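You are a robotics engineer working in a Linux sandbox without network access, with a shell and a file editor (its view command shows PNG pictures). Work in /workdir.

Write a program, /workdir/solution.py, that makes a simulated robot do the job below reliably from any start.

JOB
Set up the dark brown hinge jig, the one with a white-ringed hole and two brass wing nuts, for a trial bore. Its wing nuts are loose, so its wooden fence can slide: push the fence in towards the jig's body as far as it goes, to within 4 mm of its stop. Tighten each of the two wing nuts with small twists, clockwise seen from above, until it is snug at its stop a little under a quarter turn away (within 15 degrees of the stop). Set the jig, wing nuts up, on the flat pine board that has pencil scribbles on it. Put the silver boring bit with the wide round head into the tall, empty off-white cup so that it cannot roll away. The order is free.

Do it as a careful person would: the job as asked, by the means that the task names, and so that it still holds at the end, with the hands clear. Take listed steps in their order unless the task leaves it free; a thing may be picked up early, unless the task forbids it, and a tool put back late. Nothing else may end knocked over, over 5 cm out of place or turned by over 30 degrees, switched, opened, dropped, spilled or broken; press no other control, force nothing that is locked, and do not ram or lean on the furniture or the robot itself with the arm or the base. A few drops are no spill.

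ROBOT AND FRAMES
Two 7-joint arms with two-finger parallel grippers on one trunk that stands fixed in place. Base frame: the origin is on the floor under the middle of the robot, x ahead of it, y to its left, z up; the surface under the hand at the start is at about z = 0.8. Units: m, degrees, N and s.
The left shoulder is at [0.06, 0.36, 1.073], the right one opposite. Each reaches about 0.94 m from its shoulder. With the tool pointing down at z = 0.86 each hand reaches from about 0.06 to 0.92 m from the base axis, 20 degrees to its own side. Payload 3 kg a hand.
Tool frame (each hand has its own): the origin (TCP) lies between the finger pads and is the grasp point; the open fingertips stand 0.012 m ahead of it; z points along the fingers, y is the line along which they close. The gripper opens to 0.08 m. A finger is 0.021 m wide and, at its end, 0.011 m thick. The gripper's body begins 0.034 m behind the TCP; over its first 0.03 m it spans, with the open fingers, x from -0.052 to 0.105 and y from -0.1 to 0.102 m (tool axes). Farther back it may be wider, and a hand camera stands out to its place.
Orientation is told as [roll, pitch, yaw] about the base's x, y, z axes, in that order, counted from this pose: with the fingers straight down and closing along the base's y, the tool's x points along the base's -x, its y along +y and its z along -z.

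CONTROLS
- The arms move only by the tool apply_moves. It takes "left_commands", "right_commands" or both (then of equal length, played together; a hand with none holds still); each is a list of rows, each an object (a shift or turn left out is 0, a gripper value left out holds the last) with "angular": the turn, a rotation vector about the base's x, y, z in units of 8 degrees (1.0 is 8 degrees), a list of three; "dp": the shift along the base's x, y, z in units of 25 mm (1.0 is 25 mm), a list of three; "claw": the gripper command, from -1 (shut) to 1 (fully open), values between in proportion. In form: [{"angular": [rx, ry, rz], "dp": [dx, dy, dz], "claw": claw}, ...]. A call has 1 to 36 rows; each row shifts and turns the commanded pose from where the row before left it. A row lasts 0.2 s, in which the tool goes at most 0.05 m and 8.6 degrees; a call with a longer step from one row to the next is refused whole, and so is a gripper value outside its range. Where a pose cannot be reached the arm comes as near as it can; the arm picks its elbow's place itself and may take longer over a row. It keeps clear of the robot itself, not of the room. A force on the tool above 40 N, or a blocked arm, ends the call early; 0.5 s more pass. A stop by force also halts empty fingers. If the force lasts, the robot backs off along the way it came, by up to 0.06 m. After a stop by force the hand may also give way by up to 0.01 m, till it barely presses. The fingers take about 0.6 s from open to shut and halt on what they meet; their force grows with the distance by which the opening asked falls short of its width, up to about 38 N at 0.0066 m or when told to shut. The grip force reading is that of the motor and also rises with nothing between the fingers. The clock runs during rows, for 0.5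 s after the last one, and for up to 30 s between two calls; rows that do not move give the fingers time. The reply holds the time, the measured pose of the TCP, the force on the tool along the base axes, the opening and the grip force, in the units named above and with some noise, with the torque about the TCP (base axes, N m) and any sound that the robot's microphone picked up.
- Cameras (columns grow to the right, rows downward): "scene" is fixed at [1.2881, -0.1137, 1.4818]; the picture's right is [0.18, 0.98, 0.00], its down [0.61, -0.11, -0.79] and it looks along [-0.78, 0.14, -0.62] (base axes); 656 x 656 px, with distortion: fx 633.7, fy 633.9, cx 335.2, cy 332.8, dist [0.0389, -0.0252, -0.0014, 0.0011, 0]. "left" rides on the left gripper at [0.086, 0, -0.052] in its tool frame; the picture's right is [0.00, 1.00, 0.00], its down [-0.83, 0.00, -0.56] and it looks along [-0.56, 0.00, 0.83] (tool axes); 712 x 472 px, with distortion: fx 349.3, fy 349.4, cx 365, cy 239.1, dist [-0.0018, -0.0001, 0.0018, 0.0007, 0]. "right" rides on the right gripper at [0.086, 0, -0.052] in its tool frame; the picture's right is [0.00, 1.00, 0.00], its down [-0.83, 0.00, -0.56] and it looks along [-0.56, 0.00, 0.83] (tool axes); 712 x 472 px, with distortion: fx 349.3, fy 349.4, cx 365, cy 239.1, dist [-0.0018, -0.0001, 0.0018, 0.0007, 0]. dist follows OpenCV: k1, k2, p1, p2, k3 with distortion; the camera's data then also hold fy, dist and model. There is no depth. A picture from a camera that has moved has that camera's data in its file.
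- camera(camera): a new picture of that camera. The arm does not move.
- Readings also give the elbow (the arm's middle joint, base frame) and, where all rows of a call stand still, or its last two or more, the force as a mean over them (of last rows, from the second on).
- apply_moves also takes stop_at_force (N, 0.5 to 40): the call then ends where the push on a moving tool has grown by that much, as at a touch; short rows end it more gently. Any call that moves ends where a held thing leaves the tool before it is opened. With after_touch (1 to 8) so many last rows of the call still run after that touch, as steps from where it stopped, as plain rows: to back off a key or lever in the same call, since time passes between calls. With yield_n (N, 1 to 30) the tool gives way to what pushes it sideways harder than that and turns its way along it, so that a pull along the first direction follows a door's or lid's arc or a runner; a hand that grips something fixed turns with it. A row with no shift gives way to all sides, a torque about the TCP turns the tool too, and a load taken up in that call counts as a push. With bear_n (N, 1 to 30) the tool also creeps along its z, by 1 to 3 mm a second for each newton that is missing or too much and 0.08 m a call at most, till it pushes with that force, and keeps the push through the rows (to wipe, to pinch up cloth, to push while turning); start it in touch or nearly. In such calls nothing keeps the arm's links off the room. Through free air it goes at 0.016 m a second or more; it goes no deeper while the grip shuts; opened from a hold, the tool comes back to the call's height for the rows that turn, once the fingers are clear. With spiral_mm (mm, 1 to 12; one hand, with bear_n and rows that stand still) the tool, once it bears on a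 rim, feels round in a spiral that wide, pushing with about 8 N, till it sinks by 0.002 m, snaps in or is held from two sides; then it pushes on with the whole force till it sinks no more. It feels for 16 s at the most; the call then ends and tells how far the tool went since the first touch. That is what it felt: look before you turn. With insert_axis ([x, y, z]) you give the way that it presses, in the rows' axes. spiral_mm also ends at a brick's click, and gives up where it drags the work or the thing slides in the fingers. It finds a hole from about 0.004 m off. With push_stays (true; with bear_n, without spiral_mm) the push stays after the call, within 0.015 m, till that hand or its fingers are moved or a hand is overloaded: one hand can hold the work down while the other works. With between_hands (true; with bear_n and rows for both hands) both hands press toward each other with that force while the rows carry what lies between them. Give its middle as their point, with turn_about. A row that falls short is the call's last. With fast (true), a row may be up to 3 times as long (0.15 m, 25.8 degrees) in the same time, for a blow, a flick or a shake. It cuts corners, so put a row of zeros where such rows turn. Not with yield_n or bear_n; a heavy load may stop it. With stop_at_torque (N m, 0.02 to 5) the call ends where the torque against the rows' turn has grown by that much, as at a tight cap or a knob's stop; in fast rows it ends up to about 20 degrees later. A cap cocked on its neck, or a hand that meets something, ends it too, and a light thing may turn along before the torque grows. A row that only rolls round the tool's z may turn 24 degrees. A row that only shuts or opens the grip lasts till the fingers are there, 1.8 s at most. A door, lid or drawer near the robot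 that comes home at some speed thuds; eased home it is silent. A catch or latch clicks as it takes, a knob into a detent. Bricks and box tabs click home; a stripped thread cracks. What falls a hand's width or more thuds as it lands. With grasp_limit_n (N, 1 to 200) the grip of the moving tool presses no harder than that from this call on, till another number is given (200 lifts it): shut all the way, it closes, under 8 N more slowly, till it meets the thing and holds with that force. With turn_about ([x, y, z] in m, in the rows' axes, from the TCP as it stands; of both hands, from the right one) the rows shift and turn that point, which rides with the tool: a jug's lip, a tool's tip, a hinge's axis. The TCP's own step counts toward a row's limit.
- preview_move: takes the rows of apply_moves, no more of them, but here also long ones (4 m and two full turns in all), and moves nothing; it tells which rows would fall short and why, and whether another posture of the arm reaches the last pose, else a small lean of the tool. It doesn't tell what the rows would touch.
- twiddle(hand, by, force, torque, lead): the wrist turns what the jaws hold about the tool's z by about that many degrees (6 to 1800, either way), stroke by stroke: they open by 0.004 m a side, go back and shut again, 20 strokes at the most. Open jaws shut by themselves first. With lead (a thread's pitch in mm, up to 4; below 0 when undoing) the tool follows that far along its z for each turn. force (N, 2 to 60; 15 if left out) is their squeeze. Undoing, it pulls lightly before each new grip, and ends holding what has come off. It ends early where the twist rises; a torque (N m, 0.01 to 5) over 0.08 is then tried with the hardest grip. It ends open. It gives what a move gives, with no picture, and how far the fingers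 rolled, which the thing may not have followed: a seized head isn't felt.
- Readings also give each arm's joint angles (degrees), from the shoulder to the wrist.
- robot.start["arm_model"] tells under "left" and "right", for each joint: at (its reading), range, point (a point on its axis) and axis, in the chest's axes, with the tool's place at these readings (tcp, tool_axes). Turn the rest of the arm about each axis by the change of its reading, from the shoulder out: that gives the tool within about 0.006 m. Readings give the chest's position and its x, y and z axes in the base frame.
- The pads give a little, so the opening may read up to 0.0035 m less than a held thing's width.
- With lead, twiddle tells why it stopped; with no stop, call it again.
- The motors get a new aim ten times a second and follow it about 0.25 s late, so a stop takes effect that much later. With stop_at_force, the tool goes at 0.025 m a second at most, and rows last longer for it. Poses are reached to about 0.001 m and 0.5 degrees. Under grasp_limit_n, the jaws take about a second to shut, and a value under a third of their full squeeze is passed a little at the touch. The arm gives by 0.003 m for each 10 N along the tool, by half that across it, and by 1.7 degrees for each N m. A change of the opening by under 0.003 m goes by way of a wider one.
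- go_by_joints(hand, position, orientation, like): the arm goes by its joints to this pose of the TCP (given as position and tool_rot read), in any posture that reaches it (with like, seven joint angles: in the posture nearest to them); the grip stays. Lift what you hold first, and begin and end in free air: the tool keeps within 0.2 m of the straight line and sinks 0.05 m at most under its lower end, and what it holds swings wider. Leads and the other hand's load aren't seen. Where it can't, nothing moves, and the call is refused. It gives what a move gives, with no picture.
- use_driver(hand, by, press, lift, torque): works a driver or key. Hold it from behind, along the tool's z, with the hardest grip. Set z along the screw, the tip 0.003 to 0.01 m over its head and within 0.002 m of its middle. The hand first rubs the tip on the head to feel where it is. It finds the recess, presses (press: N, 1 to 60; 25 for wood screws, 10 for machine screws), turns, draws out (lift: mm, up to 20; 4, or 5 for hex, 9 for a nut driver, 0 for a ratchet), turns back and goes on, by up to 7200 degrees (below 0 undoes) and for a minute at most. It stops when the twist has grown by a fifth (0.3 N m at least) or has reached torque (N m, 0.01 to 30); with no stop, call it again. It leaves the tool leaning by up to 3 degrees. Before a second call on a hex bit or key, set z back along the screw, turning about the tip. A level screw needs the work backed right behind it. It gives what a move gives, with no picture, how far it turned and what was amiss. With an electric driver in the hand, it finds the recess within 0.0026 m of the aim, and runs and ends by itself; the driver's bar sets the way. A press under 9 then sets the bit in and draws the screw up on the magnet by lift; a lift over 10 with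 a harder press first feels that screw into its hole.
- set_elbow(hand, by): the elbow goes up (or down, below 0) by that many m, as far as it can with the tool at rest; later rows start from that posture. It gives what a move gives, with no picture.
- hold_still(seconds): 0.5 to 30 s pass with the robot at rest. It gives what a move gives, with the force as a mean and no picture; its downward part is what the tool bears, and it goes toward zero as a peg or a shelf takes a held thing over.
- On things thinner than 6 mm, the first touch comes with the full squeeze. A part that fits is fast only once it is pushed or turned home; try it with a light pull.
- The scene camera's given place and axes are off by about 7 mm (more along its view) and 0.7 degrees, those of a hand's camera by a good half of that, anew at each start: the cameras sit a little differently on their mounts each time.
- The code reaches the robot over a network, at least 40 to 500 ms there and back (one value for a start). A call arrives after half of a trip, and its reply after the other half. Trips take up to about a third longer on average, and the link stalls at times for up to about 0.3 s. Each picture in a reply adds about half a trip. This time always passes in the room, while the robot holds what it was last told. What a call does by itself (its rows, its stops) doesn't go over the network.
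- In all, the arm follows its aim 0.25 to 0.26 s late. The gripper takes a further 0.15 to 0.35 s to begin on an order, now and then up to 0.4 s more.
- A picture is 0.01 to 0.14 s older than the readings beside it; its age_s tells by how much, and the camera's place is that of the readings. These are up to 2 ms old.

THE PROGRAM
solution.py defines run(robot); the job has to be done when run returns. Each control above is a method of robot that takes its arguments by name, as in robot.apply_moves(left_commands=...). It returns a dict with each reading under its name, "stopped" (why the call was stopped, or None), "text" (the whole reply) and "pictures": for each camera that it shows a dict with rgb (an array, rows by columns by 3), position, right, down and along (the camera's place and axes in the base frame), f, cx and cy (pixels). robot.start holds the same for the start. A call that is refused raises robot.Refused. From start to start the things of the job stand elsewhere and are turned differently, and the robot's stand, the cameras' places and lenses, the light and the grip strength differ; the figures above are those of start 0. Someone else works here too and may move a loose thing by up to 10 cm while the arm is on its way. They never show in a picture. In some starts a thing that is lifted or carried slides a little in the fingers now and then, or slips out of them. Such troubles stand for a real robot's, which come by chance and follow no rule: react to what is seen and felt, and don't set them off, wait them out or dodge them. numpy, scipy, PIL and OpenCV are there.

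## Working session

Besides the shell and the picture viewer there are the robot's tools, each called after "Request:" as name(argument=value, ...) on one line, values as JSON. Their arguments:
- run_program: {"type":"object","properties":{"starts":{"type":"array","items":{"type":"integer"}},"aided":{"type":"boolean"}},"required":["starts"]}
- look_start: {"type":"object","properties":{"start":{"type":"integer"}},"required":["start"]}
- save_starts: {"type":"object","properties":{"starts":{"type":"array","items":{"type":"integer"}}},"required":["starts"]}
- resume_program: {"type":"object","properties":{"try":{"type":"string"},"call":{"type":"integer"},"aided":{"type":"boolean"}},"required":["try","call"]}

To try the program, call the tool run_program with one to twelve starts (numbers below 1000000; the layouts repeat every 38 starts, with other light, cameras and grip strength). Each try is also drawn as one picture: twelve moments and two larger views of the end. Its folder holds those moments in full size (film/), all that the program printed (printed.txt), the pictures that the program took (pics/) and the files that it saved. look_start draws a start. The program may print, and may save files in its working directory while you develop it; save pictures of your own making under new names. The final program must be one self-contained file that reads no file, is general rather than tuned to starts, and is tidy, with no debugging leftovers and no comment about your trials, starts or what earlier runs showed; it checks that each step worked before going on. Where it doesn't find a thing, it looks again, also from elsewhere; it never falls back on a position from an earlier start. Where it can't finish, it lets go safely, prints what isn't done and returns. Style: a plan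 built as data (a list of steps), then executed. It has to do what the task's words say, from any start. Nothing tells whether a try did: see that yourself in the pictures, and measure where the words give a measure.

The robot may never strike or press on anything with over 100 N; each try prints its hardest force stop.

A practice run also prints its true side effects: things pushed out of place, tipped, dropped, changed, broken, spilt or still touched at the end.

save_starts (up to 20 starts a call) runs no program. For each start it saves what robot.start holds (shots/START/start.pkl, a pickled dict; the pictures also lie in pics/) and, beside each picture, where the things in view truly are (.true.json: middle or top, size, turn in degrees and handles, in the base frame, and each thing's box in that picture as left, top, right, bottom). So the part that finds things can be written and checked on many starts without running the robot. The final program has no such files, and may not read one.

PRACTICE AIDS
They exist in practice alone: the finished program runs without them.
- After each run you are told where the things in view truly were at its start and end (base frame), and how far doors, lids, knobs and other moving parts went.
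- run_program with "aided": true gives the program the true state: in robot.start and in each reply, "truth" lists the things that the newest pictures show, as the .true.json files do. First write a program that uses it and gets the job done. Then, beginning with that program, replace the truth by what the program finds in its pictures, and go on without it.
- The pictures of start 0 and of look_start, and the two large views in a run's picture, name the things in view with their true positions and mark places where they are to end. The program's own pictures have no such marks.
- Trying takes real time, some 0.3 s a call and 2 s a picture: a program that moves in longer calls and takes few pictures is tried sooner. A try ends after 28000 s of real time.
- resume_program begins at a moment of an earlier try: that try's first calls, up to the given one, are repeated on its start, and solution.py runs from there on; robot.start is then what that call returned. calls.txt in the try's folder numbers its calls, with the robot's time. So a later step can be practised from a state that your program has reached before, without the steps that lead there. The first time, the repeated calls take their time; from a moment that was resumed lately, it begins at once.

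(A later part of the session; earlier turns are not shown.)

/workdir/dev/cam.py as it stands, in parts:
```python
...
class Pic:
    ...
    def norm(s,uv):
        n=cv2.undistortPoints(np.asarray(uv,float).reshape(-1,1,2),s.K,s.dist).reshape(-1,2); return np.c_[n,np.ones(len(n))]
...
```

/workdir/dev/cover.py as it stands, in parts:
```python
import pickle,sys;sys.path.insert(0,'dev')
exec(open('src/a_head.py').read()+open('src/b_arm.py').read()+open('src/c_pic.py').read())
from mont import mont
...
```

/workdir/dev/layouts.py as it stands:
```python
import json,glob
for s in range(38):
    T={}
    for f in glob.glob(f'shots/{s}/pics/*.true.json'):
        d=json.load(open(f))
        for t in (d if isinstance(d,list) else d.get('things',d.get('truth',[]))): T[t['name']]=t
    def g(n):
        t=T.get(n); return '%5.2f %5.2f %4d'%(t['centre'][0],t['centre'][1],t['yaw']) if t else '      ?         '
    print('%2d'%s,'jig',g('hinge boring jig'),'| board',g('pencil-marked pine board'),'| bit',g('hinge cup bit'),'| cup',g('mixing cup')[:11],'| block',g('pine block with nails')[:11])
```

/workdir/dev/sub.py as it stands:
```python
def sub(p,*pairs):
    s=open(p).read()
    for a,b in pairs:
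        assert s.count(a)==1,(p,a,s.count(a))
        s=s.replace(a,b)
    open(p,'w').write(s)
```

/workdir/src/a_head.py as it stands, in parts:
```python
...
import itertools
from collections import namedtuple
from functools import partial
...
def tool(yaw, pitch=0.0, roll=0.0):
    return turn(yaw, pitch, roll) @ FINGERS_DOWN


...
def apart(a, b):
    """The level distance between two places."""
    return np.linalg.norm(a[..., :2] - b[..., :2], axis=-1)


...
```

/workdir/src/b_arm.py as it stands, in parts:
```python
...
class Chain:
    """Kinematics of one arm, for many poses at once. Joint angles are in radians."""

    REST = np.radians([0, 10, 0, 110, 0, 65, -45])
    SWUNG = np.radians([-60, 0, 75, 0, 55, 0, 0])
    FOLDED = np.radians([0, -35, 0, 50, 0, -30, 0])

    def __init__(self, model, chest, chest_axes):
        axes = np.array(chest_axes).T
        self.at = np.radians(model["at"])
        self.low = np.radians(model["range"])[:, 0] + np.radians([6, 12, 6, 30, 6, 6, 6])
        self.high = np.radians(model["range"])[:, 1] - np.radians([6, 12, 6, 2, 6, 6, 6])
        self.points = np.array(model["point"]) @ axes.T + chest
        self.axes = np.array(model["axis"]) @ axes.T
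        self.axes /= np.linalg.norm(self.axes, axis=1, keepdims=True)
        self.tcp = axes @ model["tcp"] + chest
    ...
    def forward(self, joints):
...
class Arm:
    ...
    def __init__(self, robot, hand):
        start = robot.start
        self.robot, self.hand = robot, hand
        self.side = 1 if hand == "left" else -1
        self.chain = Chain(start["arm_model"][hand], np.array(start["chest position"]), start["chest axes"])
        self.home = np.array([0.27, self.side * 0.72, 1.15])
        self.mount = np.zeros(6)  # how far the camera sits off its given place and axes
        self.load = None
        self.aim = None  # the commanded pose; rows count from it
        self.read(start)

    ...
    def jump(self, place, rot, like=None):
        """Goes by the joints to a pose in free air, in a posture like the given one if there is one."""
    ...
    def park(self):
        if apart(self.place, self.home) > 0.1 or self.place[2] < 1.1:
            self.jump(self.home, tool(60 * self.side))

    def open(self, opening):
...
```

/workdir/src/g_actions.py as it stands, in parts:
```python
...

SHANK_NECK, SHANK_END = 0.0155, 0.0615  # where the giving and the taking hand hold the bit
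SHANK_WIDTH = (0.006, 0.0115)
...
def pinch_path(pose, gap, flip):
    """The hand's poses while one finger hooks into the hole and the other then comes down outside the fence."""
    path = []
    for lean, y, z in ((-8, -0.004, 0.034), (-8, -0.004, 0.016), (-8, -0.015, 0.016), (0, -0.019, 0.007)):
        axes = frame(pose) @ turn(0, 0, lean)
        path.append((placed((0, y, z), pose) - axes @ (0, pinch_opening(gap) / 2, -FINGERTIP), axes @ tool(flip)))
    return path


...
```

```bash
cd /workdir; cat src/f_*.py src/h_*.py src/e_*.py; cat dev/tail.py
```

```text
# ------------------------------------------------------------------------------------------------------- bench

# A thing's pose and the close pictures that it was measured in.
Sight = namedtuple("Sight", "pose pictures")


class Bench:
    """The two arms, and what their cameras have seen."""

    # The left camera's x and y, and its hand's yaw and pitch; the right hand mirrors them.
    SURVEYS = ([(0.34, 0.08, 0, 26), (0.56, 0.1, -25, 8), (0.58, 0.38, 0, 5),
                (0.36, 0.36, -20, 32), (0.46, 0.62, 15, 25), (0.32, 0.62, 0, 30)],
               [(0.56, 0.02, -10, 8), (0.42, 0.16, -20, 36), (0.58, 0.26, 10, 5),
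                (0.54, 0.54, 0, 15), (0.32, 0.48, -30, 30), (0.38, 0.7, 20, 32)])

    def __init__(self, robot):
        self.arms = [Arm(robot, "left"), Arm(robot, "right")]
        self.surveys = itertools.cycle(self.SURVEYS)
        self.pictures, self.heights = [], None
        self.sights = {}  # the things that are undisturbed since they were seen
        self.hunches = {}  # the pose that each thing seen so far should have now
        self.chosen, self.blamed = [], []  # the options taken in this attempt, and in those that failed

    def other(self, arm):
        return self.arms[arm is self.arms[0]]

    def holder(self):
        return next(arm for arm in self.arms if arm.load)

    def cheapest(self, costs, what):
        """The index of the best option. One that was taken in a failed attempt counts as worse."""
        costs = np.array(costs)
        if not np.isfinite(costs.min()):
            raise Trouble(f"no hand reaches {what}")
        for choice, k in self.blamed:
            if choice == (what, costs.shape):
                costs[k] += 0.4
        k = np.unravel_index(costs.argmin(), costs.shape)
        self.chosen.append(((what, costs.shape), k))
        return k

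    def relief(self, own=np.zeros((0, 3))):
        if self.heights is None:
            self.heights = measure_heights(self.pictures)
        if CUP.name not in self.hunches:
            return Relief(self.heights, own)
        return Relief(np.maximum(self.heights, stamped(placed(outline(CUP), self.hunches[CUP.name]), 2)), own)

    def survey(self):
        """Pictures of the whole bench, in place of all earlier ones; they also tell how each camera sits."""
        views, self.pictures, self.heights = next(self.surveys), [], None
        for arm in self.arms:
            if self.other(arm).load:
                continue
            self.other(arm).park()
            rots = [tool(arm.side * yaw, pitch) for _, _, yaw, pitch in views]
            places = [(x, arm.side * y, 1.2) - rot @ CAMERA_AT for (x, y, _, _), rot in zip(views, rots)]
            pictures = []
            for place, rot in zip(places, rots):
                arm.jump(place, rot)
                pictures.append(arm.picture())
            arm.mount[:] = fit_mount(pictures, arm.mount.copy())
            self.pictures += pictures

    def look_at(self, target):
        """Three close pictures of a place, from different sides."""
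        arm = min(self.arms, key=lambda one: apart(one.chain.shoulder, target) - bool(one.load))
        self.other(arm).park()
        rots = tool(*mesh(range(0, 360, 30), (-5, 10, 26, 42, 56), (-18, 0, 18)).T)
        rays = rots @ SIGHT
        places = target - 0.28 * rays - rots @ CAMERA_AT
        joints, costs = arm.effort((places, rots))
        costs += np.where(places[:, 2] > TRAVEL + (0.06 if arm.load else 0), 6 * (1 + rays[:, 2]), np.inf)
        pictures = []
        for _ in range(3):
            k = self.cheapest(costs + 0.15 * np.abs(joints - arm.joints).sum(1), "a view of it")
            arm.jump(places[k], rots[k], joints[k])
            pictures.append(arm.picture())
            costs += 10 * np.maximum(0.42 - np.linalg.norm(rays - rays[k], axis=1), 0)
        return pictures

    def guesses(self, thing):
        """Poses worth a close look: where the thing should be, then whatever is like it, in new surveys if need be."""
        if thing.name in self.hunches:
            yield self.hunches[thing.name]
        for attempt in range(3):
            if attempt or thing.name in self.hunches or not self.pictures:
                self.survey()
            found = []
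            for pose, score in candidates(thing, self.pictures, WORKSPACE):
                if score > 0.7 * thing.least and len(found) < 3 and all(apart(pose, one) > 0.12 for one in found):
                    found.append(pose)
            yield from found

    def find(self, thing):
        """The sight of a thing; it is looked for unless it is undisturbed since it was last seen."""
        if thing.name in self.sights:
            return self.sights[thing.name]
        for guess in self.guesses(thing):
            for _ in range(2):
                pictures = self.look_at(placed(outline(thing), guess).mean(0))
                pose = recognise(thing, pictures, guess)
                if pose is None:
                    break
                if apart(pose, guess) > 0.015:
                    self.forget(thing, guess, pose)
                if apart(pose, guess) < 0.06:
                    self.pictures, self.heights = self.pictures[:12] + (self.pictures[12:] + pictures)[-18:], None
                    return self.note(thing, pose, pictures)
                guess = pose
        raise Missing(f"{thing.name} is nowhere to be seen")

    def note(self, thing, pose, pictures):
        self.hunches[thing.name], self.sights[thing.name] = pose, Sight(pose, pictures)
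        return self.sights[thing.name]

    def forget(self, thing, *poses):
        """Blanks the thing out of the pictures so far, at each of these poses."""
        points = 1.1 * (jig_bulk(0.02) if thing is JIG else outline(thing))
        for picture, pose in itertools.product(self.pictures, poses):
            places = placed(points, pose)
            places = np.vstack([places, at_height(places, TABLE)])
            if picture.shows(places).any():
                picture.hide(picture.project(places))

    def disturb(self, thing, place=None, yaw=None):
        """Notes that a thing may have moved, and to about where."""
        self.sights.pop(thing.name, None)
        if place is not None:
            before = self.hunches[thing.name]
            self.hunches[thing.name] = np.r_[place, before[3] if yaw is None else yaw, before[4:]]
            self.forget(thing, before, self.hunches[thing.name])

    def glance(self, arm, thing):
        """The thing's pose in one more picture from where the hand is, or None if it is not where it was seen."""
        known = self.sights[thing.name].pose
        pose, score = refine(thing, known, [arm.picture()])
        if score > thing.least - 0.1 and apart(pose, known) < 0.008:
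            return pose
        self.disturb(thing)
        return None

    def confirm(self, arm, thing):
        """Like glance, for an action that has to start anew if the thing has moved."""
        pose = self.glance(arm, thing)
        if pose is None:
            raise Mishap(f"{thing.name} is no longer where it was seen")
        return pose

    def board_moved(self, holder):
        """Has the free hand look at the board from the side, past the one that holds the jig above it."""
        arm, known = self.other(holder), self.sights[BOARD.name].pose
        rot = tool(np.degrees(np.arctan2(known[1] - 0.58 * arm.side, known[0] - 0.36)), -22)
        arm.jump(known[:3] - 0.58 * rot @ SIGHT - rot @ CAMERA_AT, rot)
        picture = arm.picture()
        hand = np.vstack([gripper_shape(holder.opening)[16:], gripper_shape(holder.opening)[16:] - 0.12 * UP])
        for points in (holder.load.points, hand):
            picture.hide(picture.project(carried(points, holder.place, holder.rot)))
        here, score = refine(BOARD, known, [picture])
        pose = here if score > BOARD.least else recognise(BOARD, [picture], known)
        if pose is None or apart(pose, known) < 0.012 and abs(wrap(pose[3] - known[3], 180)) < 6:
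            return False
        self.forget(BOARD, known, pose)
        self.note(BOARD, pose, [picture])
        return True


# -------------------------------------------------------------------------------------------------------- plan

Step = namedtuple("Step", "goal actions checks")

PLAN = [
    Step("the boring bit is in the cup", [pick_up_bit, hand_over_bit, lower_bit_into_cup], [bit_is_in_cup]),
    Step("the jig is on the board with its fence in", [slide_jig_clear, push_fence_in, set_jig_on_board],
         [fence_is_in, jig_is_on_board]),
    Step("the first wing nut is snug", [partial(tighten, WINGS[0])], [partial(is_snug, WINGS[0])]),
    Step("the second wing nut is snug", [partial(tighten, WINGS[1])], [partial(is_snug, WINGS[1])]),
]
ATTEMPTS = 6


def survived(action, bench):
    try:
        action(bench)
        return True
    except Trouble as trouble:
        print(f"Setback: {trouble}.")
        return False


def achieve(step, bench):
    """Does a step's actions, again if need be, until its checks hold. Returns whether they do."""
    bench.chosen = []
    for attempt in range(ATTEMPTS + 1):
        try:
            if all(check(bench) for check in step.checks):
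                return True
            bench.blamed, bench.chosen = bench.blamed + bench.chosen * bool(attempt), []
            if attempt < ATTEMPTS:
                for action in step.actions:
                    action(bench)
        except Trouble as trouble:
            print(f"Setback: {trouble}.")
            if isinstance(trouble, Mishap):
                bench.chosen = []
            survived(free_hands, bench)
            if isinstance(trouble, Missing):
                break
    return False


def run(robot):
    bench = Bench(robot)
    for step in PLAN:
        achieve(step, bench)
    bench.disturb(CUP)
    undone = [step.goal for step in PLAN if not achieve(step, bench)]
    for arm in bench.arms:
        survived(lambda _: arm.park(), bench)
    for goal in undone:
        print(f"Not done: {goal}.")
    if not undone:
        print("Done: " + "; ".join(step.goal for step in PLAN) + ".")


# ------------------------------------------------------------------------------------------------------ relief

def smoothed(costs, jump, step):
    """Sums the costs of each level along rows and columns, with a price on each change of level."""
    total = np.zeros_like(costs)
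    for lines, out in ((costs, total), (costs.swapaxes(0, 1), total.swapaxes(0, 1))):
        for order in (range(len(lines)), reversed(range(len(lines)))):
            run = np.zeros_like(lines[0])
            for i in order:
                best = np.minimum(run, jump)
                best[:, 1:] = np.minimum(best[:, 1:], run[:, :-1] + step)
                best[:, :-1] = np.minimum(best[:, :-1], run[:, 1:] + step)
                run = lines[i] + best
                run -= run.min(1, keepdims=True)
                out[i] += run
    return total


def measure_heights(pictures):
    """For each cell of the workspace, the level at which the pictures agree best; 0 beyond the table's edge."""
    levels, costs = np.float32(TABLE + np.arange(0, 0.108, 0.004)), []
    views = [picture.softened(WORKSPACE) for picture in pictures]
    for z in levels:
        sums = np.zeros((5,) + WORKSPACE.shape, np.float32)
        for picture, layers in zip(pictures, views):
            light, red, yellow, clear = cv2.split(picture.flat(layers, WORKSPACE, z))
            clear, detail = np.float32(clear > 0.99), light - box(light, 5)
            grain, tone = clear * detail / np.sqrt(box(detail * detail, 5) + 1e-4), clear * (light + 2 * (red + yellow))
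            for total, part in zip(sums, (clear, grain, grain * grain, tone, tone * tone)):
                total += part
        count, grains, grain_squares, tones, tone_squares = sums
        agree = box(grains * grains - grain_squares, 5) / (box(count * (count - 1), 5) + 2)
        differ = np.sqrt(np.maximum(tone_squares - tones * tones / np.maximum(count, 1), 0) / np.maximum(count - 1, 1))
        costs.append(np.where(count > 1, 0.7 * np.minimum(box(differ, 3), 0.6) - agree, 0.14))
    costs[0] -= 0.05
    heights = levels[smoothed(np.dstack(costs), 1.2, 0.2).argmin(2)]
    bare = np.uint8((heights == levels[0]) & (box(costs[0], 5) < -0.3))
    bare = cv2.morphologyEx(bare, cv2.MORPH_OPEN, disc(4), borderType=cv2.BORDER_CONSTANT, borderValue=0)
    bare[len(bare) // 3:] = 1
    table = cv2.fillConvexPoly(np.zeros_like(bare), cv2.convexHull(cv2.findNonZero(bare)), 1)
    return heights * cv2.erode(table, disc(5))


def stamped(points, reach):
    """A map of the highest of the points within so many cells."""
    tops = np.zeros(WORKSPACE.shape, np.float32)
    np.maximum.at(tops, WORKSPACE.index(points), points[:, 2])
    return cv2.dilate(tops, disc(reach))


class Relief:
    """The obstacles on the bench: the measured heights, less the thing at these points that is being worked on.

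    A peak that lies wholly on that thing's rim is taken for a part of it.
    wide adds a margin all round, and on top of whatever is tall enough to carry parts too thin to be measured.
    """

    def __init__(self, heights, own):
        self.tight = np.where(heights <= stamped(own, 5) + 0.012, np.minimum(heights, np.float32(TABLE)), heights)
        self.tight = cv2.medianBlur(self.tight, 3)
        _, peaks = cv2.connectedComponents(np.uint8(self.tight > TABLE + 0.03))
        self.tight[~np.isin(peaks, peaks[stamped(own, 9) == 0])] = TABLE
        raised = np.where(self.tight > TABLE + 0.03, np.maximum(self.tight + 0.008, TABLE + 0.068), self.tight)
        self.wide = cv2.dilate(raised, disc(6))

    def hits(self, points):
        """How many points of each set run into something."""
        return (self.tight[WORKSPACE.index(points)] > points[..., 2]).sum(-1)

    def clash(self, points):
        """Like hits, and near misses count a little."""
        return self.hits(points) + 0.1 * (self.wide[WORKSPACE.index(points)] > points[..., 2]).sum(-1)

    def uneven(self, places, half):
        """How much of the square round each place is anything but bare table."""
        cells = WORKSPACE.index(places[:, None] + sheet(-half, half, -half, half, 0.0))
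        return (np.abs(self.tight[cells] - TABLE) > 0.006).mean(-1)

    def needs(self, points):
        """By how much each set of points has to be raised to clear everything."""
        return (self.wide[WORKSPACE.index(points)] - points[..., 2]).max(-1)


# ---- development tail: logging only
import pickle as _pickle, time as _time
_T={}; _LOG=[]; _N={JIG.name:'hinge boring jig',BOARD.name:'pencil-marked pine board',CUP.name:'mixing cup',BIT.name:'hinge cup bit'}
_now=[0.0]; _full=open('full.txt','w')
def _p(*a,loud=False):
    print('%.0f'%_now[0],*a,file=_full,flush=True)
    if loud: print('%.0f'%_now[0],*a)
class _Spy:
    def __init__(s,r): s.r=r; s.start=r.start; s.Refused=r.Refused; s.n=0; s.note(r.start)
    def note(s,rep):
        _now[0]=rep.get('time',_now[0])
        for t in rep.get('truth',None) or []:
            o=_T.get(t['name'])
            if o and 'size' in t and t['name'] not in('battery pack','pine scrap','corner block') and np.linalg.norm(np.subtract(o['centre'],t['centre']))>.004: _p('  truth',t['name'],o['centre'],o.get('yaw'),'->',t['centre'],t.get('yaw'),t.get('tilt'))
            _T[t['name']]=t
    def __getattr__(s,name):
        def f(**k):
            s.n+=1; rep=getattr(s.r,name)(**k); s.note(rep)
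            if name=='camera':
                d=dict(rep['pictures'][k['camera']]); del d['rgb']; _LOG.append(dict(hand=k['camera'],pic=d,truth=dict(_T),call=s.n,opening=s.last[k['camera']+'_opening']))
            else:
                s.last=rep; h=k.get('hand') or ('left' if 'left_commands' in k else 'right')
                if name!='hold_still': _p('   #%d'%s.n,name[:5],h[0],len(k.get(h+'_commands',[])),{a:b for a,b in k.items() if a in('stop_at_force','bear_n')} or '',rep[h+'_position'],rep[h+'_tool_rot'],'F',rep[h+'_ft_force'],'o',rep[h+'_opening'],(rep.get('stopped') or '')[:70],[k for k in rep if 'reach' in k or 'short' in k] or '')
            return rep
        return f
def _true(thing):
    t=_T.get(_N[thing.name])
    if not t: return None
    c=np.array(t['centre'])
    if thing is BIT: c=c+turn(t['yaw'])@[-.0275,0,0]
    return np.r_[c[:2],t['foot_top_z'][0]+(.016 if thing is BIT else 0),t['yaw'],0,0]
def _err(thing,pose):
    t=_true(thing)
    return '' if t is None or pose is None else 'err %s %.1f'%(np.round((pose[:3]-t[:3])*1000,1),0 if thing is CUP else wrap(pose[3]-t[3],180 if thing is BOARD else 360))
_recognise=recognise
def recognise(thing,pictures,near):
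    pose=_recognise(thing,pictures,near)
    for l in _LOG[-len(pictures):]: l['tag']=thing.name; l['pose']=pose
    x=''
    if pose is not None:
        x='%.2f %s'%(agreement(thing.edges,pose[None],pictures)[0],np.round(pose,3).tolist())
        if thing is JIG: x+=' gap %.4f wings %s'%(fence_gap(pose,pictures),[float(wing_slack(w,pose,pictures)) for w in WINGS])+' true %s'%[_T.get(n,{}).get('now') for n in('jig fence','jig left wing cam','jig right wing cam')]
        if thing is CUP: x+=' clutter %.3f'%clutter_in_cup(pose,pictures)
    _p(' see',thing.name,x,_err(thing,pose)); return pose
_refine=refine
def refine(thing,pose,pictures,rounds=14,tilt=(0,0,0)):
    out=_refine(thing,pose,pictures,rounds,tilt)
    if len(pictures)==1 and rounds==14: _p(' glance',thing.name,'%.2f moved %.1f'%(out[1],1000*apart(out[0],pose)),_err(thing,out[0])); _LOG[-1].update(tag='glance '+thing.name,pose=out[0])
    return out
_cheapest=Bench.cheapest
def _ch(self,costs,what):
    k=_cheapest(self,costs,what)
    if what!='a view of it': _p(' choose',what,[int(i) for i in k],'of',np.shape(costs),'%.2f'%np.asarray(costs)[k],'first %.2f'%np.asarray(costs).flat[0])
    return k
Bench.cheapest=_ch
_Relief=Relief; _R=[0]
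class Relief(_Relief):
    def __init__(s,h,own=None):
        if own is None: return super().__init__(h)
        super().__init__(h,own); _R[0]+=1
        cv2.imwrite('relief%d.png'%_R[0],np.hstack([cv2.applyColorMap(np.clip((m-.8)/.11*255,0,255).astype(np.uint8),cv2.COLORMAP_TURBO) for m in(h,s.tight)]))
def _named(f):
    def g(b):
        _p('ACTION',getattr(f,'__name__','tighten')); return f(b)
    return g
PLAN=[s._replace(actions=[_named(f) for f in s.actions]) for s in PLAN]
_init=Trouble.__init__
def _ti(self,m): _init(self,m); _p('TROUBLE',m)
Trouble.__init__=_ti
_run=run; _Bench=Bench; _B=[]
class Bench(_Bench):
    def __init__(s,r): super().__init__(r); _B.append(s)
def run(robot):
    t=_time.time()
    try: _run(_Spy(robot))
    finally:
        _pickle.dump(dict(log=_LOG,mounts={a.hand:a.mount for a in _B[0].arms}),open('log.pkl','wb')); _p('real %.0f cpu %.0f'%(_time.time()-t,_time.process_time()),loud=True)
```

```bash
cd /workdir; cat src/c_*.py src/d_*.py
```

```text
# ---------------------------------------------------------------------------------------------------- pictures

def blur(image, sigma):
    return cv2.GaussianBlur(image, (0, 0), sigma)


def box(image, size):
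    return cv2.blur(image, (size, size))


def disc(radius):
    return cv2.getStructuringElement(cv2.MORPH_ELLIPSE, (2 * radius + 1,) * 2)


def sample(layer, pixels):
    values = cv2.remap(layer, pixels.reshape(-1, pixels.shape[-2], 2).astype(np.float32), None, cv2.INTER_LINEAR)
    return values.reshape(pixels.shape[:-1] + layer.shape[2:])


def edge_field(tones, clear, axes):
    """For each cell: the cosine and sine of twice the direction of the edge there, and the edge's strength."""
    du, dv = np.gradient(tones * np.float32([1, 2, 2]), axis=axes)
    uu, uv, vv = (du * du).sum(2), (du * dv).sum(2), (dv * dv).sum(2)
    scale = clear / (uu + vv + 12 * np.median((uu + vv)[clear] if clear.any() else 1) + 1e-9)
    return np.dstack([(vv - uu) * scale, -2 * uv * scale, (uu + vv) * scale]).astype(np.float32)


class Grid:
    """Square cells on a level plane: rows run along the base's x, columns along its y."""

    def __init__(self, centre, half_x, half_y, cell):
        self.cell = cell
        self.shape = (2 * round(half_x / cell) + 1, 2 * round(half_y / cell) + 1)
        self.corner = np.array(centre[:2]) - cell * (np.array(self.shape) // 2)

    def places(self, cells, z):
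        xy = self.corner + self.cell * np.asarray(cells)
        return np.concatenate([xy, np.full(xy.shape[:-1] + (1,), z)], -1)

    def plane(self):
        return self.places(np.moveaxis(np.indices(self.shape), 0, -1), TABLE)

    def index(self, places):
        cells = np.rint((places[..., :2] - self.corner) / self.cell).astype(int)
        return np.clip(cells[..., 0], 0, self.shape[0] - 1), np.clip(cells[..., 1], 0, self.shape[1] - 1)


WORKSPACE = Grid((0.62, -0.03), 0.46, 0.79, 0.003)


class Picture:
    """A hand camera's picture without its lens distortion.

    tones holds brightness, redness and yellowness as logarithms, measured from the picture's usual (the table's).
    clear is 1 where the picture shows the bench as it is now.
    """

    def __init__(self, data, mount, opening):
        self.mount = mount
        self.lens = np.array([[data["f"], 0, data["cx"]], [0, data.get("fy", data["f"]), data["cy"]], [0, 0, 1]])
        self.place = np.array(data["position"], float)
        self.axes = Rotation.from_matrix(np.array([data["right"], data["down"], data["along"]]).T).as_matrix()
        rgb = np.ascontiguousarray(data["rgb"], np.uint8)
        maps = cv2.initUndistortRectifyMap(self.lens, np.array(data.get("dist", np.zeros(5)), float), None, self.lens,
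                                           rgb.shape[1::-1], cv2.CV_32FC1)
        rgb = cv2.remap(rgb, *maps, cv2.INTER_CUBIC, borderMode=cv2.BORDER_REPLICATE).astype(np.float32) + 8
        self.clear = np.zeros(rgb.shape[:2], np.float32)
        self.clear[4:-4, 4:-4] = 1
        for side in (-1, 1):
            finger = [(x, side * (opening / 2 + y), z) for x in (-0.015, 0.015)
                      for y, z in ((-0.007, 0.018), (0.016, 0.018), (-0.007, -0.04), (0.034, -0.04))]
            pixels = (finger - CAMERA_AT) @ (self.lens @ CAMERA_AXES).T
            self.hide(pixels[:, :2] / pixels[:, 2:])
        red, green, blue = cv2.split(np.log(rgb))
        soft = max(1, 0.28 / (self.place[2] - TABLE))
        tones = np.dstack([blur(np.log(rgb.mean(2)), 0.8 * soft), blur(red - green, 1.3 * soft), blur(green - blue, 1.3 * soft)])
        self.tones = tones - np.median(tones[::4, ::4][self.clear[::4, ::4] > 0], axis=0)
        self.edges = edge_field(self.tones, self.clear > 0, (1, 0))

    def hide(self, pixels):
        cv2.fillConvexPoly(self.clear, cv2.convexHull(np.clip(pixels, -5000, 5000).astype(np.int32)), 0)

    def pose(self, mount=None):
        mount = self.mount if mount is None else mount
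        return self.place + self.axes @ mount[:3], self.axes @ Rotation.from_rotvec(mount[3:]).as_matrix()

    def project(self, places):
        place, axes = self.pose()
        seen = (places - place.astype(places.dtype)) @ (axes @ self.lens.T).astype(places.dtype)
        return seen[..., :2] / np.maximum(seen[..., 2:], 1e-3)

    def cast(self, pixels, mount=None):
        """Where the rays through these pixels meet the table."""
        place, axes = self.pose(mount)
        rays = np.c_[pixels, np.ones(len(pixels))] @ (axes @ np.linalg.inv(self.lens)).T
        return place + rays * ((TABLE - place[2]) / rays[:, 2:])

    def shows(self, places):
        return sample(self.clear, self.project(np.atleast_2d(places))) > 0.99

    def flat(self, layer, grid, z):
        """A layer of this picture as seen from above, were everything at the level z."""
        place, axes = self.pose()
        to_room = np.c_[[0, grid.cell, 0], [grid.cell, 0, 0], np.r_[grid.corner, z] - place]
        return cv2.warpPerspective(layer, self.lens @ axes.T @ to_room, grid.shape[::-1],
                                   flags=cv2.INTER_LINEAR | cv2.WARP_INVERSE_MAP)

    def softened(self, grid):
        """The tones, blurred to suit the grid's cells, with clear as a fourth layer."""
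        sigma = 0.33 * grid.cell * self.lens[0, 0] / (self.place[2] - TABLE)
        return np.dstack([blur(self.tones, sigma), cv2.erode(self.clear, disc(round(3 * sigma) + 1))])


def table_matches(a, b):
    """Pixels of two pictures that show the same spots of the table's grain."""
    middle = np.array([[a.lens[0, 2], 200.0]])
    grid = Grid((a.cast(middle)[0] + b.cast(middle)[0]) / 2, 0.27, 0.33, 0.0012)
    half, reach, grains, both = 15, 16, [], np.ones(grid.shape, np.float32)
    for picture in (a, b):
        light = picture.flat(picture.tones, grid, TABLE)[..., 0]
        detail = light - blur(light, 3)
        grains.append(detail / np.sqrt(blur(detail * detail, 6) + 1e-5))
        both *= picture.flat(picture.clear, grid, TABLE)
    both = cv2.erode(both, np.ones((2 * half + 13,) * 2)) > 0.99
    spots, shifts, edge = [], [], half + reach
    for row, col in itertools.product(*(range(edge, size - edge, 27) for size in grid.shape)):
        if not both[row, col]:
            continue
        fit = cv2.matchTemplate(grains[1][row - edge:row + edge + 1, col - edge:col + edge + 1],
                                grains[0][row - half:row + half + 1, col - half:col + half + 1], cv2.TM_CCOEFF_NORMED)
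        i, j = np.unravel_index(fit.argmax(), fit.shape)
        if min(i, j) > 0 and max(i, j) < 2 * reach:
            best, peaks = fit[i, j], ((i, fit[i - 1:i + 2, j].copy()), (j, fit[i, j - 1:j + 2].copy()))
            fit[max(i - 3, 0):i + 4, max(j - 3, 0):j + 4] = 0
            if best > max(0.35, 1.4 * fit.max()):
                spots.append((row, col))
                shifts.append([k - reach + (v[0] - v[2]) / (2 * (v[0] + v[2] - 2 * v[1]) - 1e-9) for k, v in peaks])
    spots, shifts = np.reshape(spots, (-1, 2)), np.reshape(shifts, (-1, 2))
    return a.project(grid.places(spots, TABLE)), b.project(grid.places(spots + shifts, TABLE))


def fit_mount(pictures, mount):
    """The shift and turn of a hand camera under which its pictures agree on the table's grain."""
    matches = [(a, b, *table_matches(a, b)) for a, b in itertools.combinations(pictures, 2) if apart(a.place, b.place) < 0.45]
    spread = np.array([0.003] * 3 + [0.006] * 3)

    def misfit(guess):
        gaps = [(a.cast(one, guess) - b.cast(two, guess))[:, :2] for a, b, one, two in matches]
        return 1000 * np.concatenate(gaps + [np.zeros((0, 2))])

    for scale, power in ((4.0, 0.5), (1.5, 0.75), (0.6, 1), (0.5, 1)):
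        weights = (1 + (misfit(mount) ** 2).sum(1, keepdims=True) / scale ** 2) ** -power
        mount = least_squares(lambda guess: np.r_[(weights * misfit(guess)).ravel(), guess / spread], mount, x_scale=spread).x
    return mount


# ------------------------------------------------------------------------------------------------------ things

def line(a, b, weight=1.0, facing=UP):
    """Short pieces of an edge given in millimetres: each has a place, a direction, a side it is seen from and a weight.

    A negative weight marks a spot that has to be free of edges.
    """
    a, b = np.array(a, float), np.array(b, float)
    length = np.linalg.norm(b - a)
    count = int(length / 3) + 1
    return [np.r_[(a + (b - a) * (k + 0.5) / count) / 1000, (b - a) / length, facing, weight] for k in range(count)]


def sides(corners):
    return zip(corners, corners[1:] + corners[:1])


def loop(corners, z, weight=1.0):
    return [piece for a, b in sides(corners) for piece in line((*a, z), (*b, z), weight)]


def block(corners, top):
    feet = [piece for a, b in sides(corners) for piece in line((*a, 0), (*b, 0), 0.5, (b[1] - a[1], a[0] - b[0], 0))]
    return loop(corners, top) + feet


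def rectangle(x0, x1, y0, y1):
    return [(x0, y0), (x1, y0), (x1, y1), (x0, y1)]


def circle(radius, y=0.0):
    return [(radius * np.cos(a), y + radius * np.sin(a)) for a in np.radians(range(0, 360, 10))]


# A thing rests with its origin at z and with a pitch; its plainest edges then lie at the given level.
Rest = namedtuple("Rest", "z pitch level yaws gleams", defaults=[False])
# The mean tones at these points of a thing have to lie between low and high.
Patch = namedtuple("Patch", "points low high")
# least is the agreement from which a thing counts as seen; tilt is how far to search when it may lie askew.
Thing = namedtuple("Thing", "name edges rests patches least tilt")

JIG = Thing(
    "the hinge jig",
    np.array(block([(-70, -39), (70, -39), (70, 25), (56, 39), (-56, 39), (-70, 25)], 24)
             + loop(circle(17.5, 3), 24, 1.5) + loop(circle(24, 3), 24, 2) + loop(rectangle(31, 61, 15, 27), 24, 2)),
    [Rest(z, 0, z + 0.024, range(0, 360, 4)) for z in (TABLE, BOARD_TOP)],
    [Patch(sheet(-0.06, -0.03, 0.0, 0.025, 0.024), (-3, 0.04, -1), (0.3, 2, 1))], 0.33, (0.005, 5, 5))
BOARD = Thing(
    "the scribbled board", np.array(block(rectangle(-140, 140, -44.5, 44.5), 19)),
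    [Rest(TABLE, 0, BOARD_TOP, range(0, 180, 2))],
    [Patch(sheet(-0.13, 0.13, -0.03, 0.03, 0.019), (-0.4, -0.1, -0.1), (3, 1, 1))], 0.35, None)
CUP = Thing(
    "the tall cup", np.array(loop(circle(40.5), 91) + loop(circle(37.5), 91)),
    [Rest(TABLE, 0, CUP_RIM, [0])],
    [Patch(np.c_[circle(39), [91] * 36] / 1000, (-0.3, -0.2, -0.2), (3, 0.2, 0.3))], 0.33, None)
# The bit's origin is where its head meets its shank, and its x runs up the shank.
BIT = Thing(
    "the boring bit",
    np.array([piece for y in (-5, -2.5, 0, 2.5, 5) for piece in line((2, y, 0), (70, y, 0), max(abs(y) / 5, 0.5))]
             + [piece for x in (-14, 0) for a, b in sides(circle(17.5))
                for piece in line((x, *a), (x, *b), 1.5, (1.25 * (x + 7), *a))]
             + line((72, -4, 0), (72, 4, 0), 6)
             + [piece for y in (-5, 0, 5) for x in (-46, 76) for piece in line((x, y, 0), (x + 22, y, 0), -1.2)]
             + [piece for y in (-22, 22) for piece in line((15, y, 0), (80, y, 0), -0.5)]),
    [Rest(z + 0.016, 9, z + 0.013, range(0, 360, 6), True) for z in (TABLE, BOARD_TOP)]
    + [Rest(z + 0.014, -90, z + 0.014, [0]) for z in (TABLE, BOARD_TOP)],
    [Patch(sheet(0.0, 0.07, y, y, 0.0), (-0.9, -0.12, -0.15), (3, 0.12, 0.15)) for y in (-0.018, 0.0, 0.018)],
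    0.19, (0.005, 6, 0))

FENCE = np.array(block(rectangle(-74, 74, -69, -49), 26))
BLADE = np.array(loop(rectangle(-17, 17, -2.3, 2.3), 43))
# A wing nut's pivot and the direction of its blade at the stop, in the jig's frame.
Wing = namedtuple("Wing", "pivot stop")
WINGS = [Wing((-0.05, -0.019, 0.0), 20), Wing((0.05, -0.019, 0.0), -20)]


def outline(thing):
    return thing.edges[thing.edges[:, 9] > 0, :3]


def standing(pose):
    """Whether a bit in this pose stands on its head."""
    return pose[4] < -45


def jig_footprint(gap, z):
    return sheet(-0.074, 0.074, -0.069 - gap, 0.039, z)


def jig_bulk(gap):
    blades = [sheet(x - 0.012, x + 0.012, y - 0.012, y + 0.012, 0.043) for (x, y, _), _ in WINGS]
    return np.vstack([jig_footprint(gap, 0.0), jig_footprint(gap, 0.026)] + blades)


def agreement(edges, poses, pictures):
    """For each pose, how well the pictures show these edges there: 0 by chance, near 1 at best."""
    rots = turn(*poses[:, 3:].T).transpose(0, 2, 1)
    places, along, facing = (np.float32(edges[:, k:k + 3] @ rots) for k in (0, 3, 6))
    places += poses[:, None, :3]
    total = full = 0
    for picture in pictures:
        pixels = picture.project(places)
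        way = picture.project(places + 0.002 * along) - pixels
        u, v = np.moveaxis(way / (np.linalg.norm(way, axis=2, keepdims=True) + 1e-6), 2, 0)
        cosine, sine, strength = np.moveaxis(sample(picture.edges, pixels), 2, 0)
        weights = edges[:, 9] * sample(picture.clear, pixels) * (((picture.place - places) * facing).sum(2) > 0)
        total = total + (weights * np.where(weights > 0, cosine * (u * u - v * v) + sine * 2 * u * v, strength)).sum(1)
        full = full + np.maximum(weights, 0).sum(1)
    return total / (full + 0.3 * np.maximum(edges[:, 9], 0).sum())


def refine(thing, pose, pictures, rounds=14, tilt=(0, 0, 0)):
    """The pose near the given one that agrees best with the pictures, and its agreement."""
    dice, edges = np.random.default_rng(0), thing.edges
    spread = np.array([0.005, 0.005, tilt[0], 0.25 / np.abs(edges[:, 0]).max(), tilt[1], tilt[2]])
    for _ in range(rounds):
        poses = np.vstack([pose, pose + spread * dice.standard_normal((60, 6))])
        best = poses[np.argsort(-agreement(edges, poses, pictures))[:8]]
        spread = 0.55 * spread + 0.45 * np.sqrt(((best - pose) ** 2).mean(0))
        pose = best.mean(0)
    return pose, agreement(edges, pose[None], pictures)[0]


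def tones_at(places, pictures):
    """The mean tones that the pictures show at each row of places."""
    places, total, count = np.float32(places), 0, 1e-6
    for picture in pictures:
        pixels = picture.project(places)
        clear = sample(picture.clear, pixels)[..., None]
        total, count = total + (clear * sample(picture.tones, pixels)).sum(-2), count + clear.sum(-2)
    return total / count


def coloured_like(thing, pose, pictures):
    tones = [tones_at(placed(patch.points, pose), pictures) for patch in thing.patches]
    return all((patch.low <= tone).all() and (tone <= patch.high).all() for patch, tone in zip(thing.patches, tones))


def from_above(pictures, grid, level, measure):
    """The mean over the pictures of a measure taken on their tones, were everything at that level."""
    total, count = 0, 0.5
    for picture in pictures:
        layers = picture.flat(picture.softened(grid), grid, level)
        clear = cv2.erode(layers[..., 3], disc(2)) > 0.99
        total, count = total + measure(layers[..., :3], clear), count + clear[..., None]
    return np.float32(total / count)


def outline_fits(thing, rest, pictures, grid):
    """For each yaw, a map of how well the thing's plainest edges fit with its origin in each cell."""
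    size = [fft.next_fast_len(n + int(0.15 / grid.cell)) for n in grid.shape]
    spectrum = fft.rfft2(from_above(pictures, grid, rest.level, lambda *view: edge_field(*view, (0, 1))), size, (0, 1))
    edges = thing.edges[np.abs(rest.z + thing.edges[:, :3] @ turn(0, rest.pitch)[2] - rest.level) < 0.012]
    for yaw in rest.yaws:
        cells = np.rint(edges[:, :3] @ turn(yaw, rest.pitch).T / grid.cell).astype(int)
        u, v, _ = turn(yaw, rest.pitch) @ edges[:, 3:6].T
        wanted, stencil = edges[:, 9] > 0, np.zeros(size + [3], np.float32)
        np.add.at(stencil, (-cells[:, 0], -cells[:, 1]), np.c_[(u * u - v * v) * wanted, 2 * u * v * wanted, ~wanted] * edges[:, 9:])
        yield yaw, fft.irfft2((spectrum * fft.rfft2(stencil, axes=(0, 1))).sum(2), size)[:grid.shape[0], :grid.shape[1]]


def gleam_fits(thing, rest, pictures, grid):
    """Like outline_fits, from the gleam along a shank: brighter than both its sides, and no longer than a shank."""
    light = from_above(pictures, grid, rest.level, lambda tones, clear: tones[..., :1] * clear[..., None])[..., 0]
    busy = blur(np.abs(light - blur(light, 0.008 / grid.cell)), 0.006 / grid.cell)

    def shifted(image, yaw, x, y):
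        row, col, _ = turn(yaw) @ (x, y, 0) / grid.cell
        return cv2.warpAffine(image, np.array([[1, 0, -col], [0, 1, -row]]), grid.shape[::-1])

    for yaw in rest.yaws:
        stroke = sum(shifted(light, yaw, x, 0) for x in np.linspace(-0.012, 0.012, 7)) / 7
        gleam = stroke - np.maximum(shifted(stroke, yaw, 0, 0.0055), shifted(stroke, yaw, 0, -0.0055))
        along = [shifted(gleam, yaw, x, 0) for x in (0.022, 0.055, -0.036, 0.09)]
        around = sum(shifted(busy, yaw, x, y) for x, y in ((0.05, 0.026), (0.05, -0.026), (0.098, 0), (-0.04, 0))) / 4
        yield yaw, (np.minimum(*along[:2]) - np.maximum(np.maximum(*along[2:]), 0)) / (0.02 + around)


def sightings(thing, rest, pictures, grid):
    """Rough poses of the thing in one way of resting, the likeliest first."""
    best, best_yaw = np.full(grid.shape, -np.inf), np.zeros(grid.shape)
    for yaw, fit in (gleam_fits if rest.gleams else outline_fits)(thing, rest, pictures, grid):
        best_yaw[fit > best] = yaw
        best = np.maximum(best, fit)
    peaks = np.argwhere(best == cv2.dilate(best, disc(5)))
    peaks = peaks[np.argsort(-best[tuple(peaks.T)])[:80]]
    return [np.r_[grid.places(peak, rest.z), best_yaw[tuple(peak)], rest.pitch, 0] for peak in peaks]


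def candidates(thing, pictures, grid):
    """Poses at which the pictures may show the thing, with their agreements, the best first."""
    found = []
    for rest in thing.rests:
        rough = (pose for pose in sightings(thing, rest, pictures, grid) if coloured_like(thing, pose, pictures))
        for pose in itertools.islice(rough, 10 if rest.gleams else 3):
            views = [picture for picture in pictures if picture.shows(placed(outline(thing), pose)).any()]
            found.append(refine(thing, pose, views, 8))
    return sorted(found, key=lambda one: -one[1])


def recognise(thing, pictures, near):
    """The thing's pose if the pictures show it about that place, else None."""
    for rough, _ in candidates(thing, pictures, Grid(near, 0.2, 0.2, 0.002))[:2]:
        # Either rim of the bit's head can pass for the other, so the bit is also tried a head's thickness off.
        offsets = (-0.014, 0, 0.014) if thing is BIT and not standing(rough) else [0]
        starts = [np.r_[at_height(placed((offset, 0, 0), rough), rough[2]), rough[3:]] for offset in offsets]
        pose, score = max((refine(thing, start, pictures) for start in starts), key=lambda fit: fit[1])
        if thing.tilt:
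            tilted, better = refine(thing, pose, pictures, 20, thing.tilt)
            if better > score + 0.07:
                pose, score = tilted, better
        if score > thing.least and (thing is not BOARD or scribbled(pose, pictures)):
            return pose
    return None


def scribbled(pose, pictures):
    """Whether the board's face shows more strokes across its grain than along it."""
    strokes = np.array([piece for x in range(-110, 110) for piece in line((x, -12, 19), (x, 12, 19))])
    return agreement(strokes, pose[None], pictures)[0] > -0.02


def fence_gap(pose, pictures):
    """How far the fence stands out from its stop."""
    gaps = np.arange(0.0, 0.022, 0.0005)
    poses = np.array([np.r_[placed((0, -gap, 0), pose), pose[3:]] for gap in gaps])
    return gaps[agreement(FENCE, poses, pictures).argmax()]


def wing_slack(wing, pose, pictures):
    """How many degrees a wing nut is short of its stop, from its blade's edges and yellow brass."""
    slacks = np.arange(-20.0, 100.0)
    poses = np.array([np.r_[placed(wing.pivot, pose), pose[3] + wing.stop + slack, 0, 0] for slack in slacks])
    blade = mesh(np.outer((-1, 1), (0.01, 0.012, 0.014, 0.016)).ravel(), [0], (0.037, 0.04, 0.0425))
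    _, red, yellow = tones_at([placed(blade, one) for one in poses], pictures).T
    return slacks[(agreement(BLADE, poses, pictures) + 2 * (yellow - red)).argmax()]


def clutter_in_cup(pose, pictures):
    """The strength of the edges on as much of the cup's bottom as is in view; an empty cup is smooth there."""
    bottom, strengths = placed(sheet(-0.016, 0.016, -0.016, 0.016, 0.005, 0.001), pose), []
    for picture in pictures:
        at_rim = bottom + (picture.place - bottom) * (CUP_RIM - TABLE) / (picture.place[2] - TABLE)
        strengths += list(sample(picture.edges, picture.project(bottom))[apart(at_rim, pose) < 0.031, 2])
    return sum(strengths) / (len(strengths) + 50)
```

```bash
cd /workdir; cp dev/sub.py /tmp/sub.py; cat dev/sub.py; cat dev/brief.sh dev/trouble.sh; cp -r src /tmp/src_before_ctx; 
cat > /tmp/e1.py <<'EOF'
import sys; sys.path.insert(0,'/tmp')
from sub import sub
sub('src/b_arm.py',
("""    FOLDED = np.radians([0, -35, 0, 50, 0, -30, 0])
""","""    FOLDED = np.radians([0, -35, 0, 50, 0, -30, 0])
    PARKED = np.radians([-3, -31, -41, 130, -20, 76, 11])  # the hand out to the side, the shoulder facing ahead
"""),
("""        self.home = np.array([0.27, self.side * 0.72, 1.15])
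""",""),
("""        if apart(self.place, self.home) > 0.1 or self.place[2] < 1.1:
            self.jump(self.home, tool(60 * self.side))
""","""        (place,), (rot,), _, _ = self.chain.forward(Chain.PARKED[None])
        if np.linalg.norm(self.place - place) > 0.02:
            self.jump(place, rot, Chain.PARKED)
"""))
sub('src/f_bench.py',
("""        for choice, k in self.blamed:
            if choice == (what, costs.shape):
                costs[k] += 0.4
""","""        for (choice, k), failures in Counter(self.blamed).items():
            if choice == (what, costs.shape):
                costs[k] += 0.4 * failures ** 2
"""),
("One that was taken in a failed attempt counts as worse.","One counts as worse the more often it was taken in a failed attempt."))
sub('src/a_head.py',("from collections import namedtuple","from collections import Counter, namedtuple"))
sub('src/g_actions.py',
("SHANK_NECK, SHANK_END = 0.0155, 0.0615","SHANK_NECK, SHANK_END = 0.0175, 0.0615"),
("((-8, -0.004, 0.034), (-8, -0.004, 0.016), (-8, -0.015, 0.016), (0, -0.019, 0.007))","((-8, -0.004, 0.034), (-8, -0.004, 0.018), (-8, -0.016, 0.018), (0, -0.016, 0.018))"))
EOF
python3 /tmp/e1.py; python3 dev/layouts.py | head -50
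```

```text
def sub(p,*pairs):
    s=open(p).read()
    for a,b in pairs:
        assert s.count(a)==1,(p,a,s.count(a))
        s=s.replace(a,b)
    open(p,'w').write(s)
#!/bin/sh
# brief log: no calls, no truth of carried things
grep -v "^[0-9]*    #" $1/full.txt | grep -v "  truth " | sed 's/, 0.0, 0.0\]/]/; s/the //; s/  */ /g' | cut -c1-${2:-150}
#!/bin/sh
# run, lines before, lines after, max count
grep -m ${4:-9} -B$2 -A$3 TROUBLE $1/full.txt | sed 's/  */ /g; s/stop_at_force/saf/; s/the //g; s/, /,/g; s/hinge //' | cut -c1-150
 0 jig  0.85  0.05  174 | board  0.35  0.01  121 | bit  0.53 -0.17  145 | cup  0.47  0.23 | block  0.61  0.27
 1 jig  0.72  0.12  129 | board  0.49  0.05  112 | bit  0.26 -0.24   -9 | cup  0.39  0.34 | block  0.56  0.37
 2 jig  0.89  0.10 -175 | board  0.33 -0.07  -87 | bit  0.40 -0.28  105 | cup  0.43  0.43 | block  0.56  0.27
 3 jig  0.85  0.04  112 | board  0.41 -0.14  154 | bit  0.47 -0.29   37 | cup  0.49  0.52 | block  0.61  0.27
 4 jig  0.64  0.02 -136 | board  0.40 -0.09  171 | bit  0.34 -0.40  -49 | cup  0.50  0.41 | block  0.61  0.32
 5 jig  0.71  0.14    7 | board  0.49  0.00 -173 | bit  0.49 -0.36   32 | cup  0.29  0.27 | block  0.56  0.27
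 6 jig  0.67 -0.25 -162 | board  0.44  0.05  -83 | bit  0.50 -0.36 -104 | cup  0.31  0.20 | block  0.61  0.12
 7 jig  0.93  0.05  -87 | board  0.46 -0.12   20 | bit  0.33 -0.41 -117 | cup  0.38  0.27 | block  0.56  0.27
 8 jig  0.71  0.15   73 | board  0.36  0.02  117 | bit  0.30 -0.34 -122 | cup  0.51  0.23 | block  0.61  0.42
 9 jig  0.84 -0.01  -10 | board  0.35  0.02  -22 | bit  0.44 -0.23  129 | cup  0.38  0.38 | block  0.56  0.22
10 jig  0.91  0.26   16 | board  0.39  0.15 -158 | bit  0.39 -0.04 -177 | cup  0.44  0.33 | block  0.56  0.47
11 jig  0.70 -0.04  -88 | board  0.41 -0.15  -14 | bit  0.36 -0.39  -11 | cup  0.38  0.36 | block  0.61  0.32
12 jig  0.82  0.08   14 | board  0.38 -0.20   85 | bit  0.35 -0.47  -13 | cup  0.32  0.44 | block  0.61  0.22
13 jig  0.92  0.25 -130 | board  0.49  0.01   -9 | bit  0.43 -0.36   89 | cup  0.41  0.22 | block  0.56  0.37
14 jig  0.85  0.10  165 | board  0.40  0.03  -82 | bit  0.47 -0.37  139 | cup  0.32  0.30 | block  0.61  0.27
15 jig  0.90  0.13 -163 | board  0.46 -0.01 -168 | bit  0.29 -0.16   74 | cup  0.32  0.40 | block  0.56  0.37
16 jig  0.87  0.05  -82 | board  0.43 -0.05 -138 | bit  0.34 -0.24  -47 | cup  0.30  0.36 | block  0.56  0.22
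17 jig  0.93  0.27 -153 | board  0.46  0.13   54 | bit  0.37 -0.23  -42 | cup  0.41  0.46 | block  0.56  0.47
18 jig  0.73 -0.19 -127 | board  0.38 -0.14  -76 | bit  0.52 -0.29 -175 | cup  0.39  0.29 | block       ?    
19 jig  0.77  0.05 -144 | board  0.44 -0.06   81 | bit  0.29 -0.47 -170 | cup  0.43  0.45 | block  0.56  0.22
20 jig  0.91 -0.23    2 | board  0.35 -0.17 -180 | bit  0.35 -0.70 -117 | cup  0.40  0.10 | block  0.56 -0.03
21 jig  0.69 -0.04 -118 | board  0.39  0.13 -163 | bit  0.33 -0.49  -69 | cup  0.40  0.45 | block  0.61  0.27
22 jig  0.64  0.05 -172 | board  0.45 -0.15  -29 | bit  0.43 -0.40 -130 | cup  0.40  0.19 | block  0.56  0.27
23 jig  0.78  0.04   94 | board  0.50 -0.06  -90 | bit  0.33 -0.11  -93 | cup  0.35  0.44 | block  0.56  0.27
24 jig  0.69 -0.16 -159 | board  0.52 -0.16  -75 | bit  0.33 -0.21   11 | cup  0.50  0.26 | block  0.61  0.22
25 jig  0.72  0.09  160 | board  0.37 -0.08   52 | bit  0.37 -0.48  -89 | cup  0.41  0.48 | block       ?    
26 jig  0.80 -0.03   88 | board  0.36 -0.04 -114 | bit  0.33 -0.52 -167 | cup  0.40  0.32 | block  0.61  0.22
27 jig  0.87  0.30  172 | board  0.42 -0.01  -97 | bit  0.26 -0.17  -38 | cup  0.37  0.57 | block  0.56  0.47
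28 jig  0.77 -0.10  139 | board  0.46 -0.30   -6 | bit  0.26 -0.65 -128 | cup  0.34 -0.13 | block       ?    
29 jig  0.89  0.05  -62 | board  0.45  0.09  -85 | bit  0.25 -0.23   63 | cup  0.38  0.40 | block  0.56  0.27
30 jig  0.69  0.07 -107 | board  0.36 -0.10  108 | bit  0.51 -0.07  118 | cup  0.32  0.46 | block  0.61  0.32
31 jig  0.85  0.08 -176 | board  0.33 -0.01   26 | bit  0.39 -0.23  -73 | cup  0.26  0.23 | block  0.56  0.27
32 jig  0.76 -0.16 -132 | board  0.57  0.04  -82 | bit  0.61 -0.20  163 | cup  0.41  0.20 | block  0.71  0.12
33 jig  0.92  0.23  175 | board  0.39 -0.07  146 | bit  0.38 -0.36   35 | cup  0.39  0.62 | block  0.56  0.37
34 jig  0.71 -0.09  142 | board  0.32  0.07  -63 | bit  0.45 -0.35  147 | cup  0.30  0.28 | block  0.56  0.17
35 jig  0.93  0.32    0 | board  0.46  0.14  180 | bit  0.44 -0.15  130 | cup  0.45  0.48 | block  0.56  0.47
36 jig  0.81  0.11   31 | board  0.50 -0.10  110 | bit  0.37 -0.13  117 | cup  0.38  0.39 | block  0.56  0.32
37 jig  0.84  0.18   59 | board  0.44  0.18  -99 | bit  0.34 -0.27  -71 | cup  0.29  0.30 | block  0.56  0.37
```

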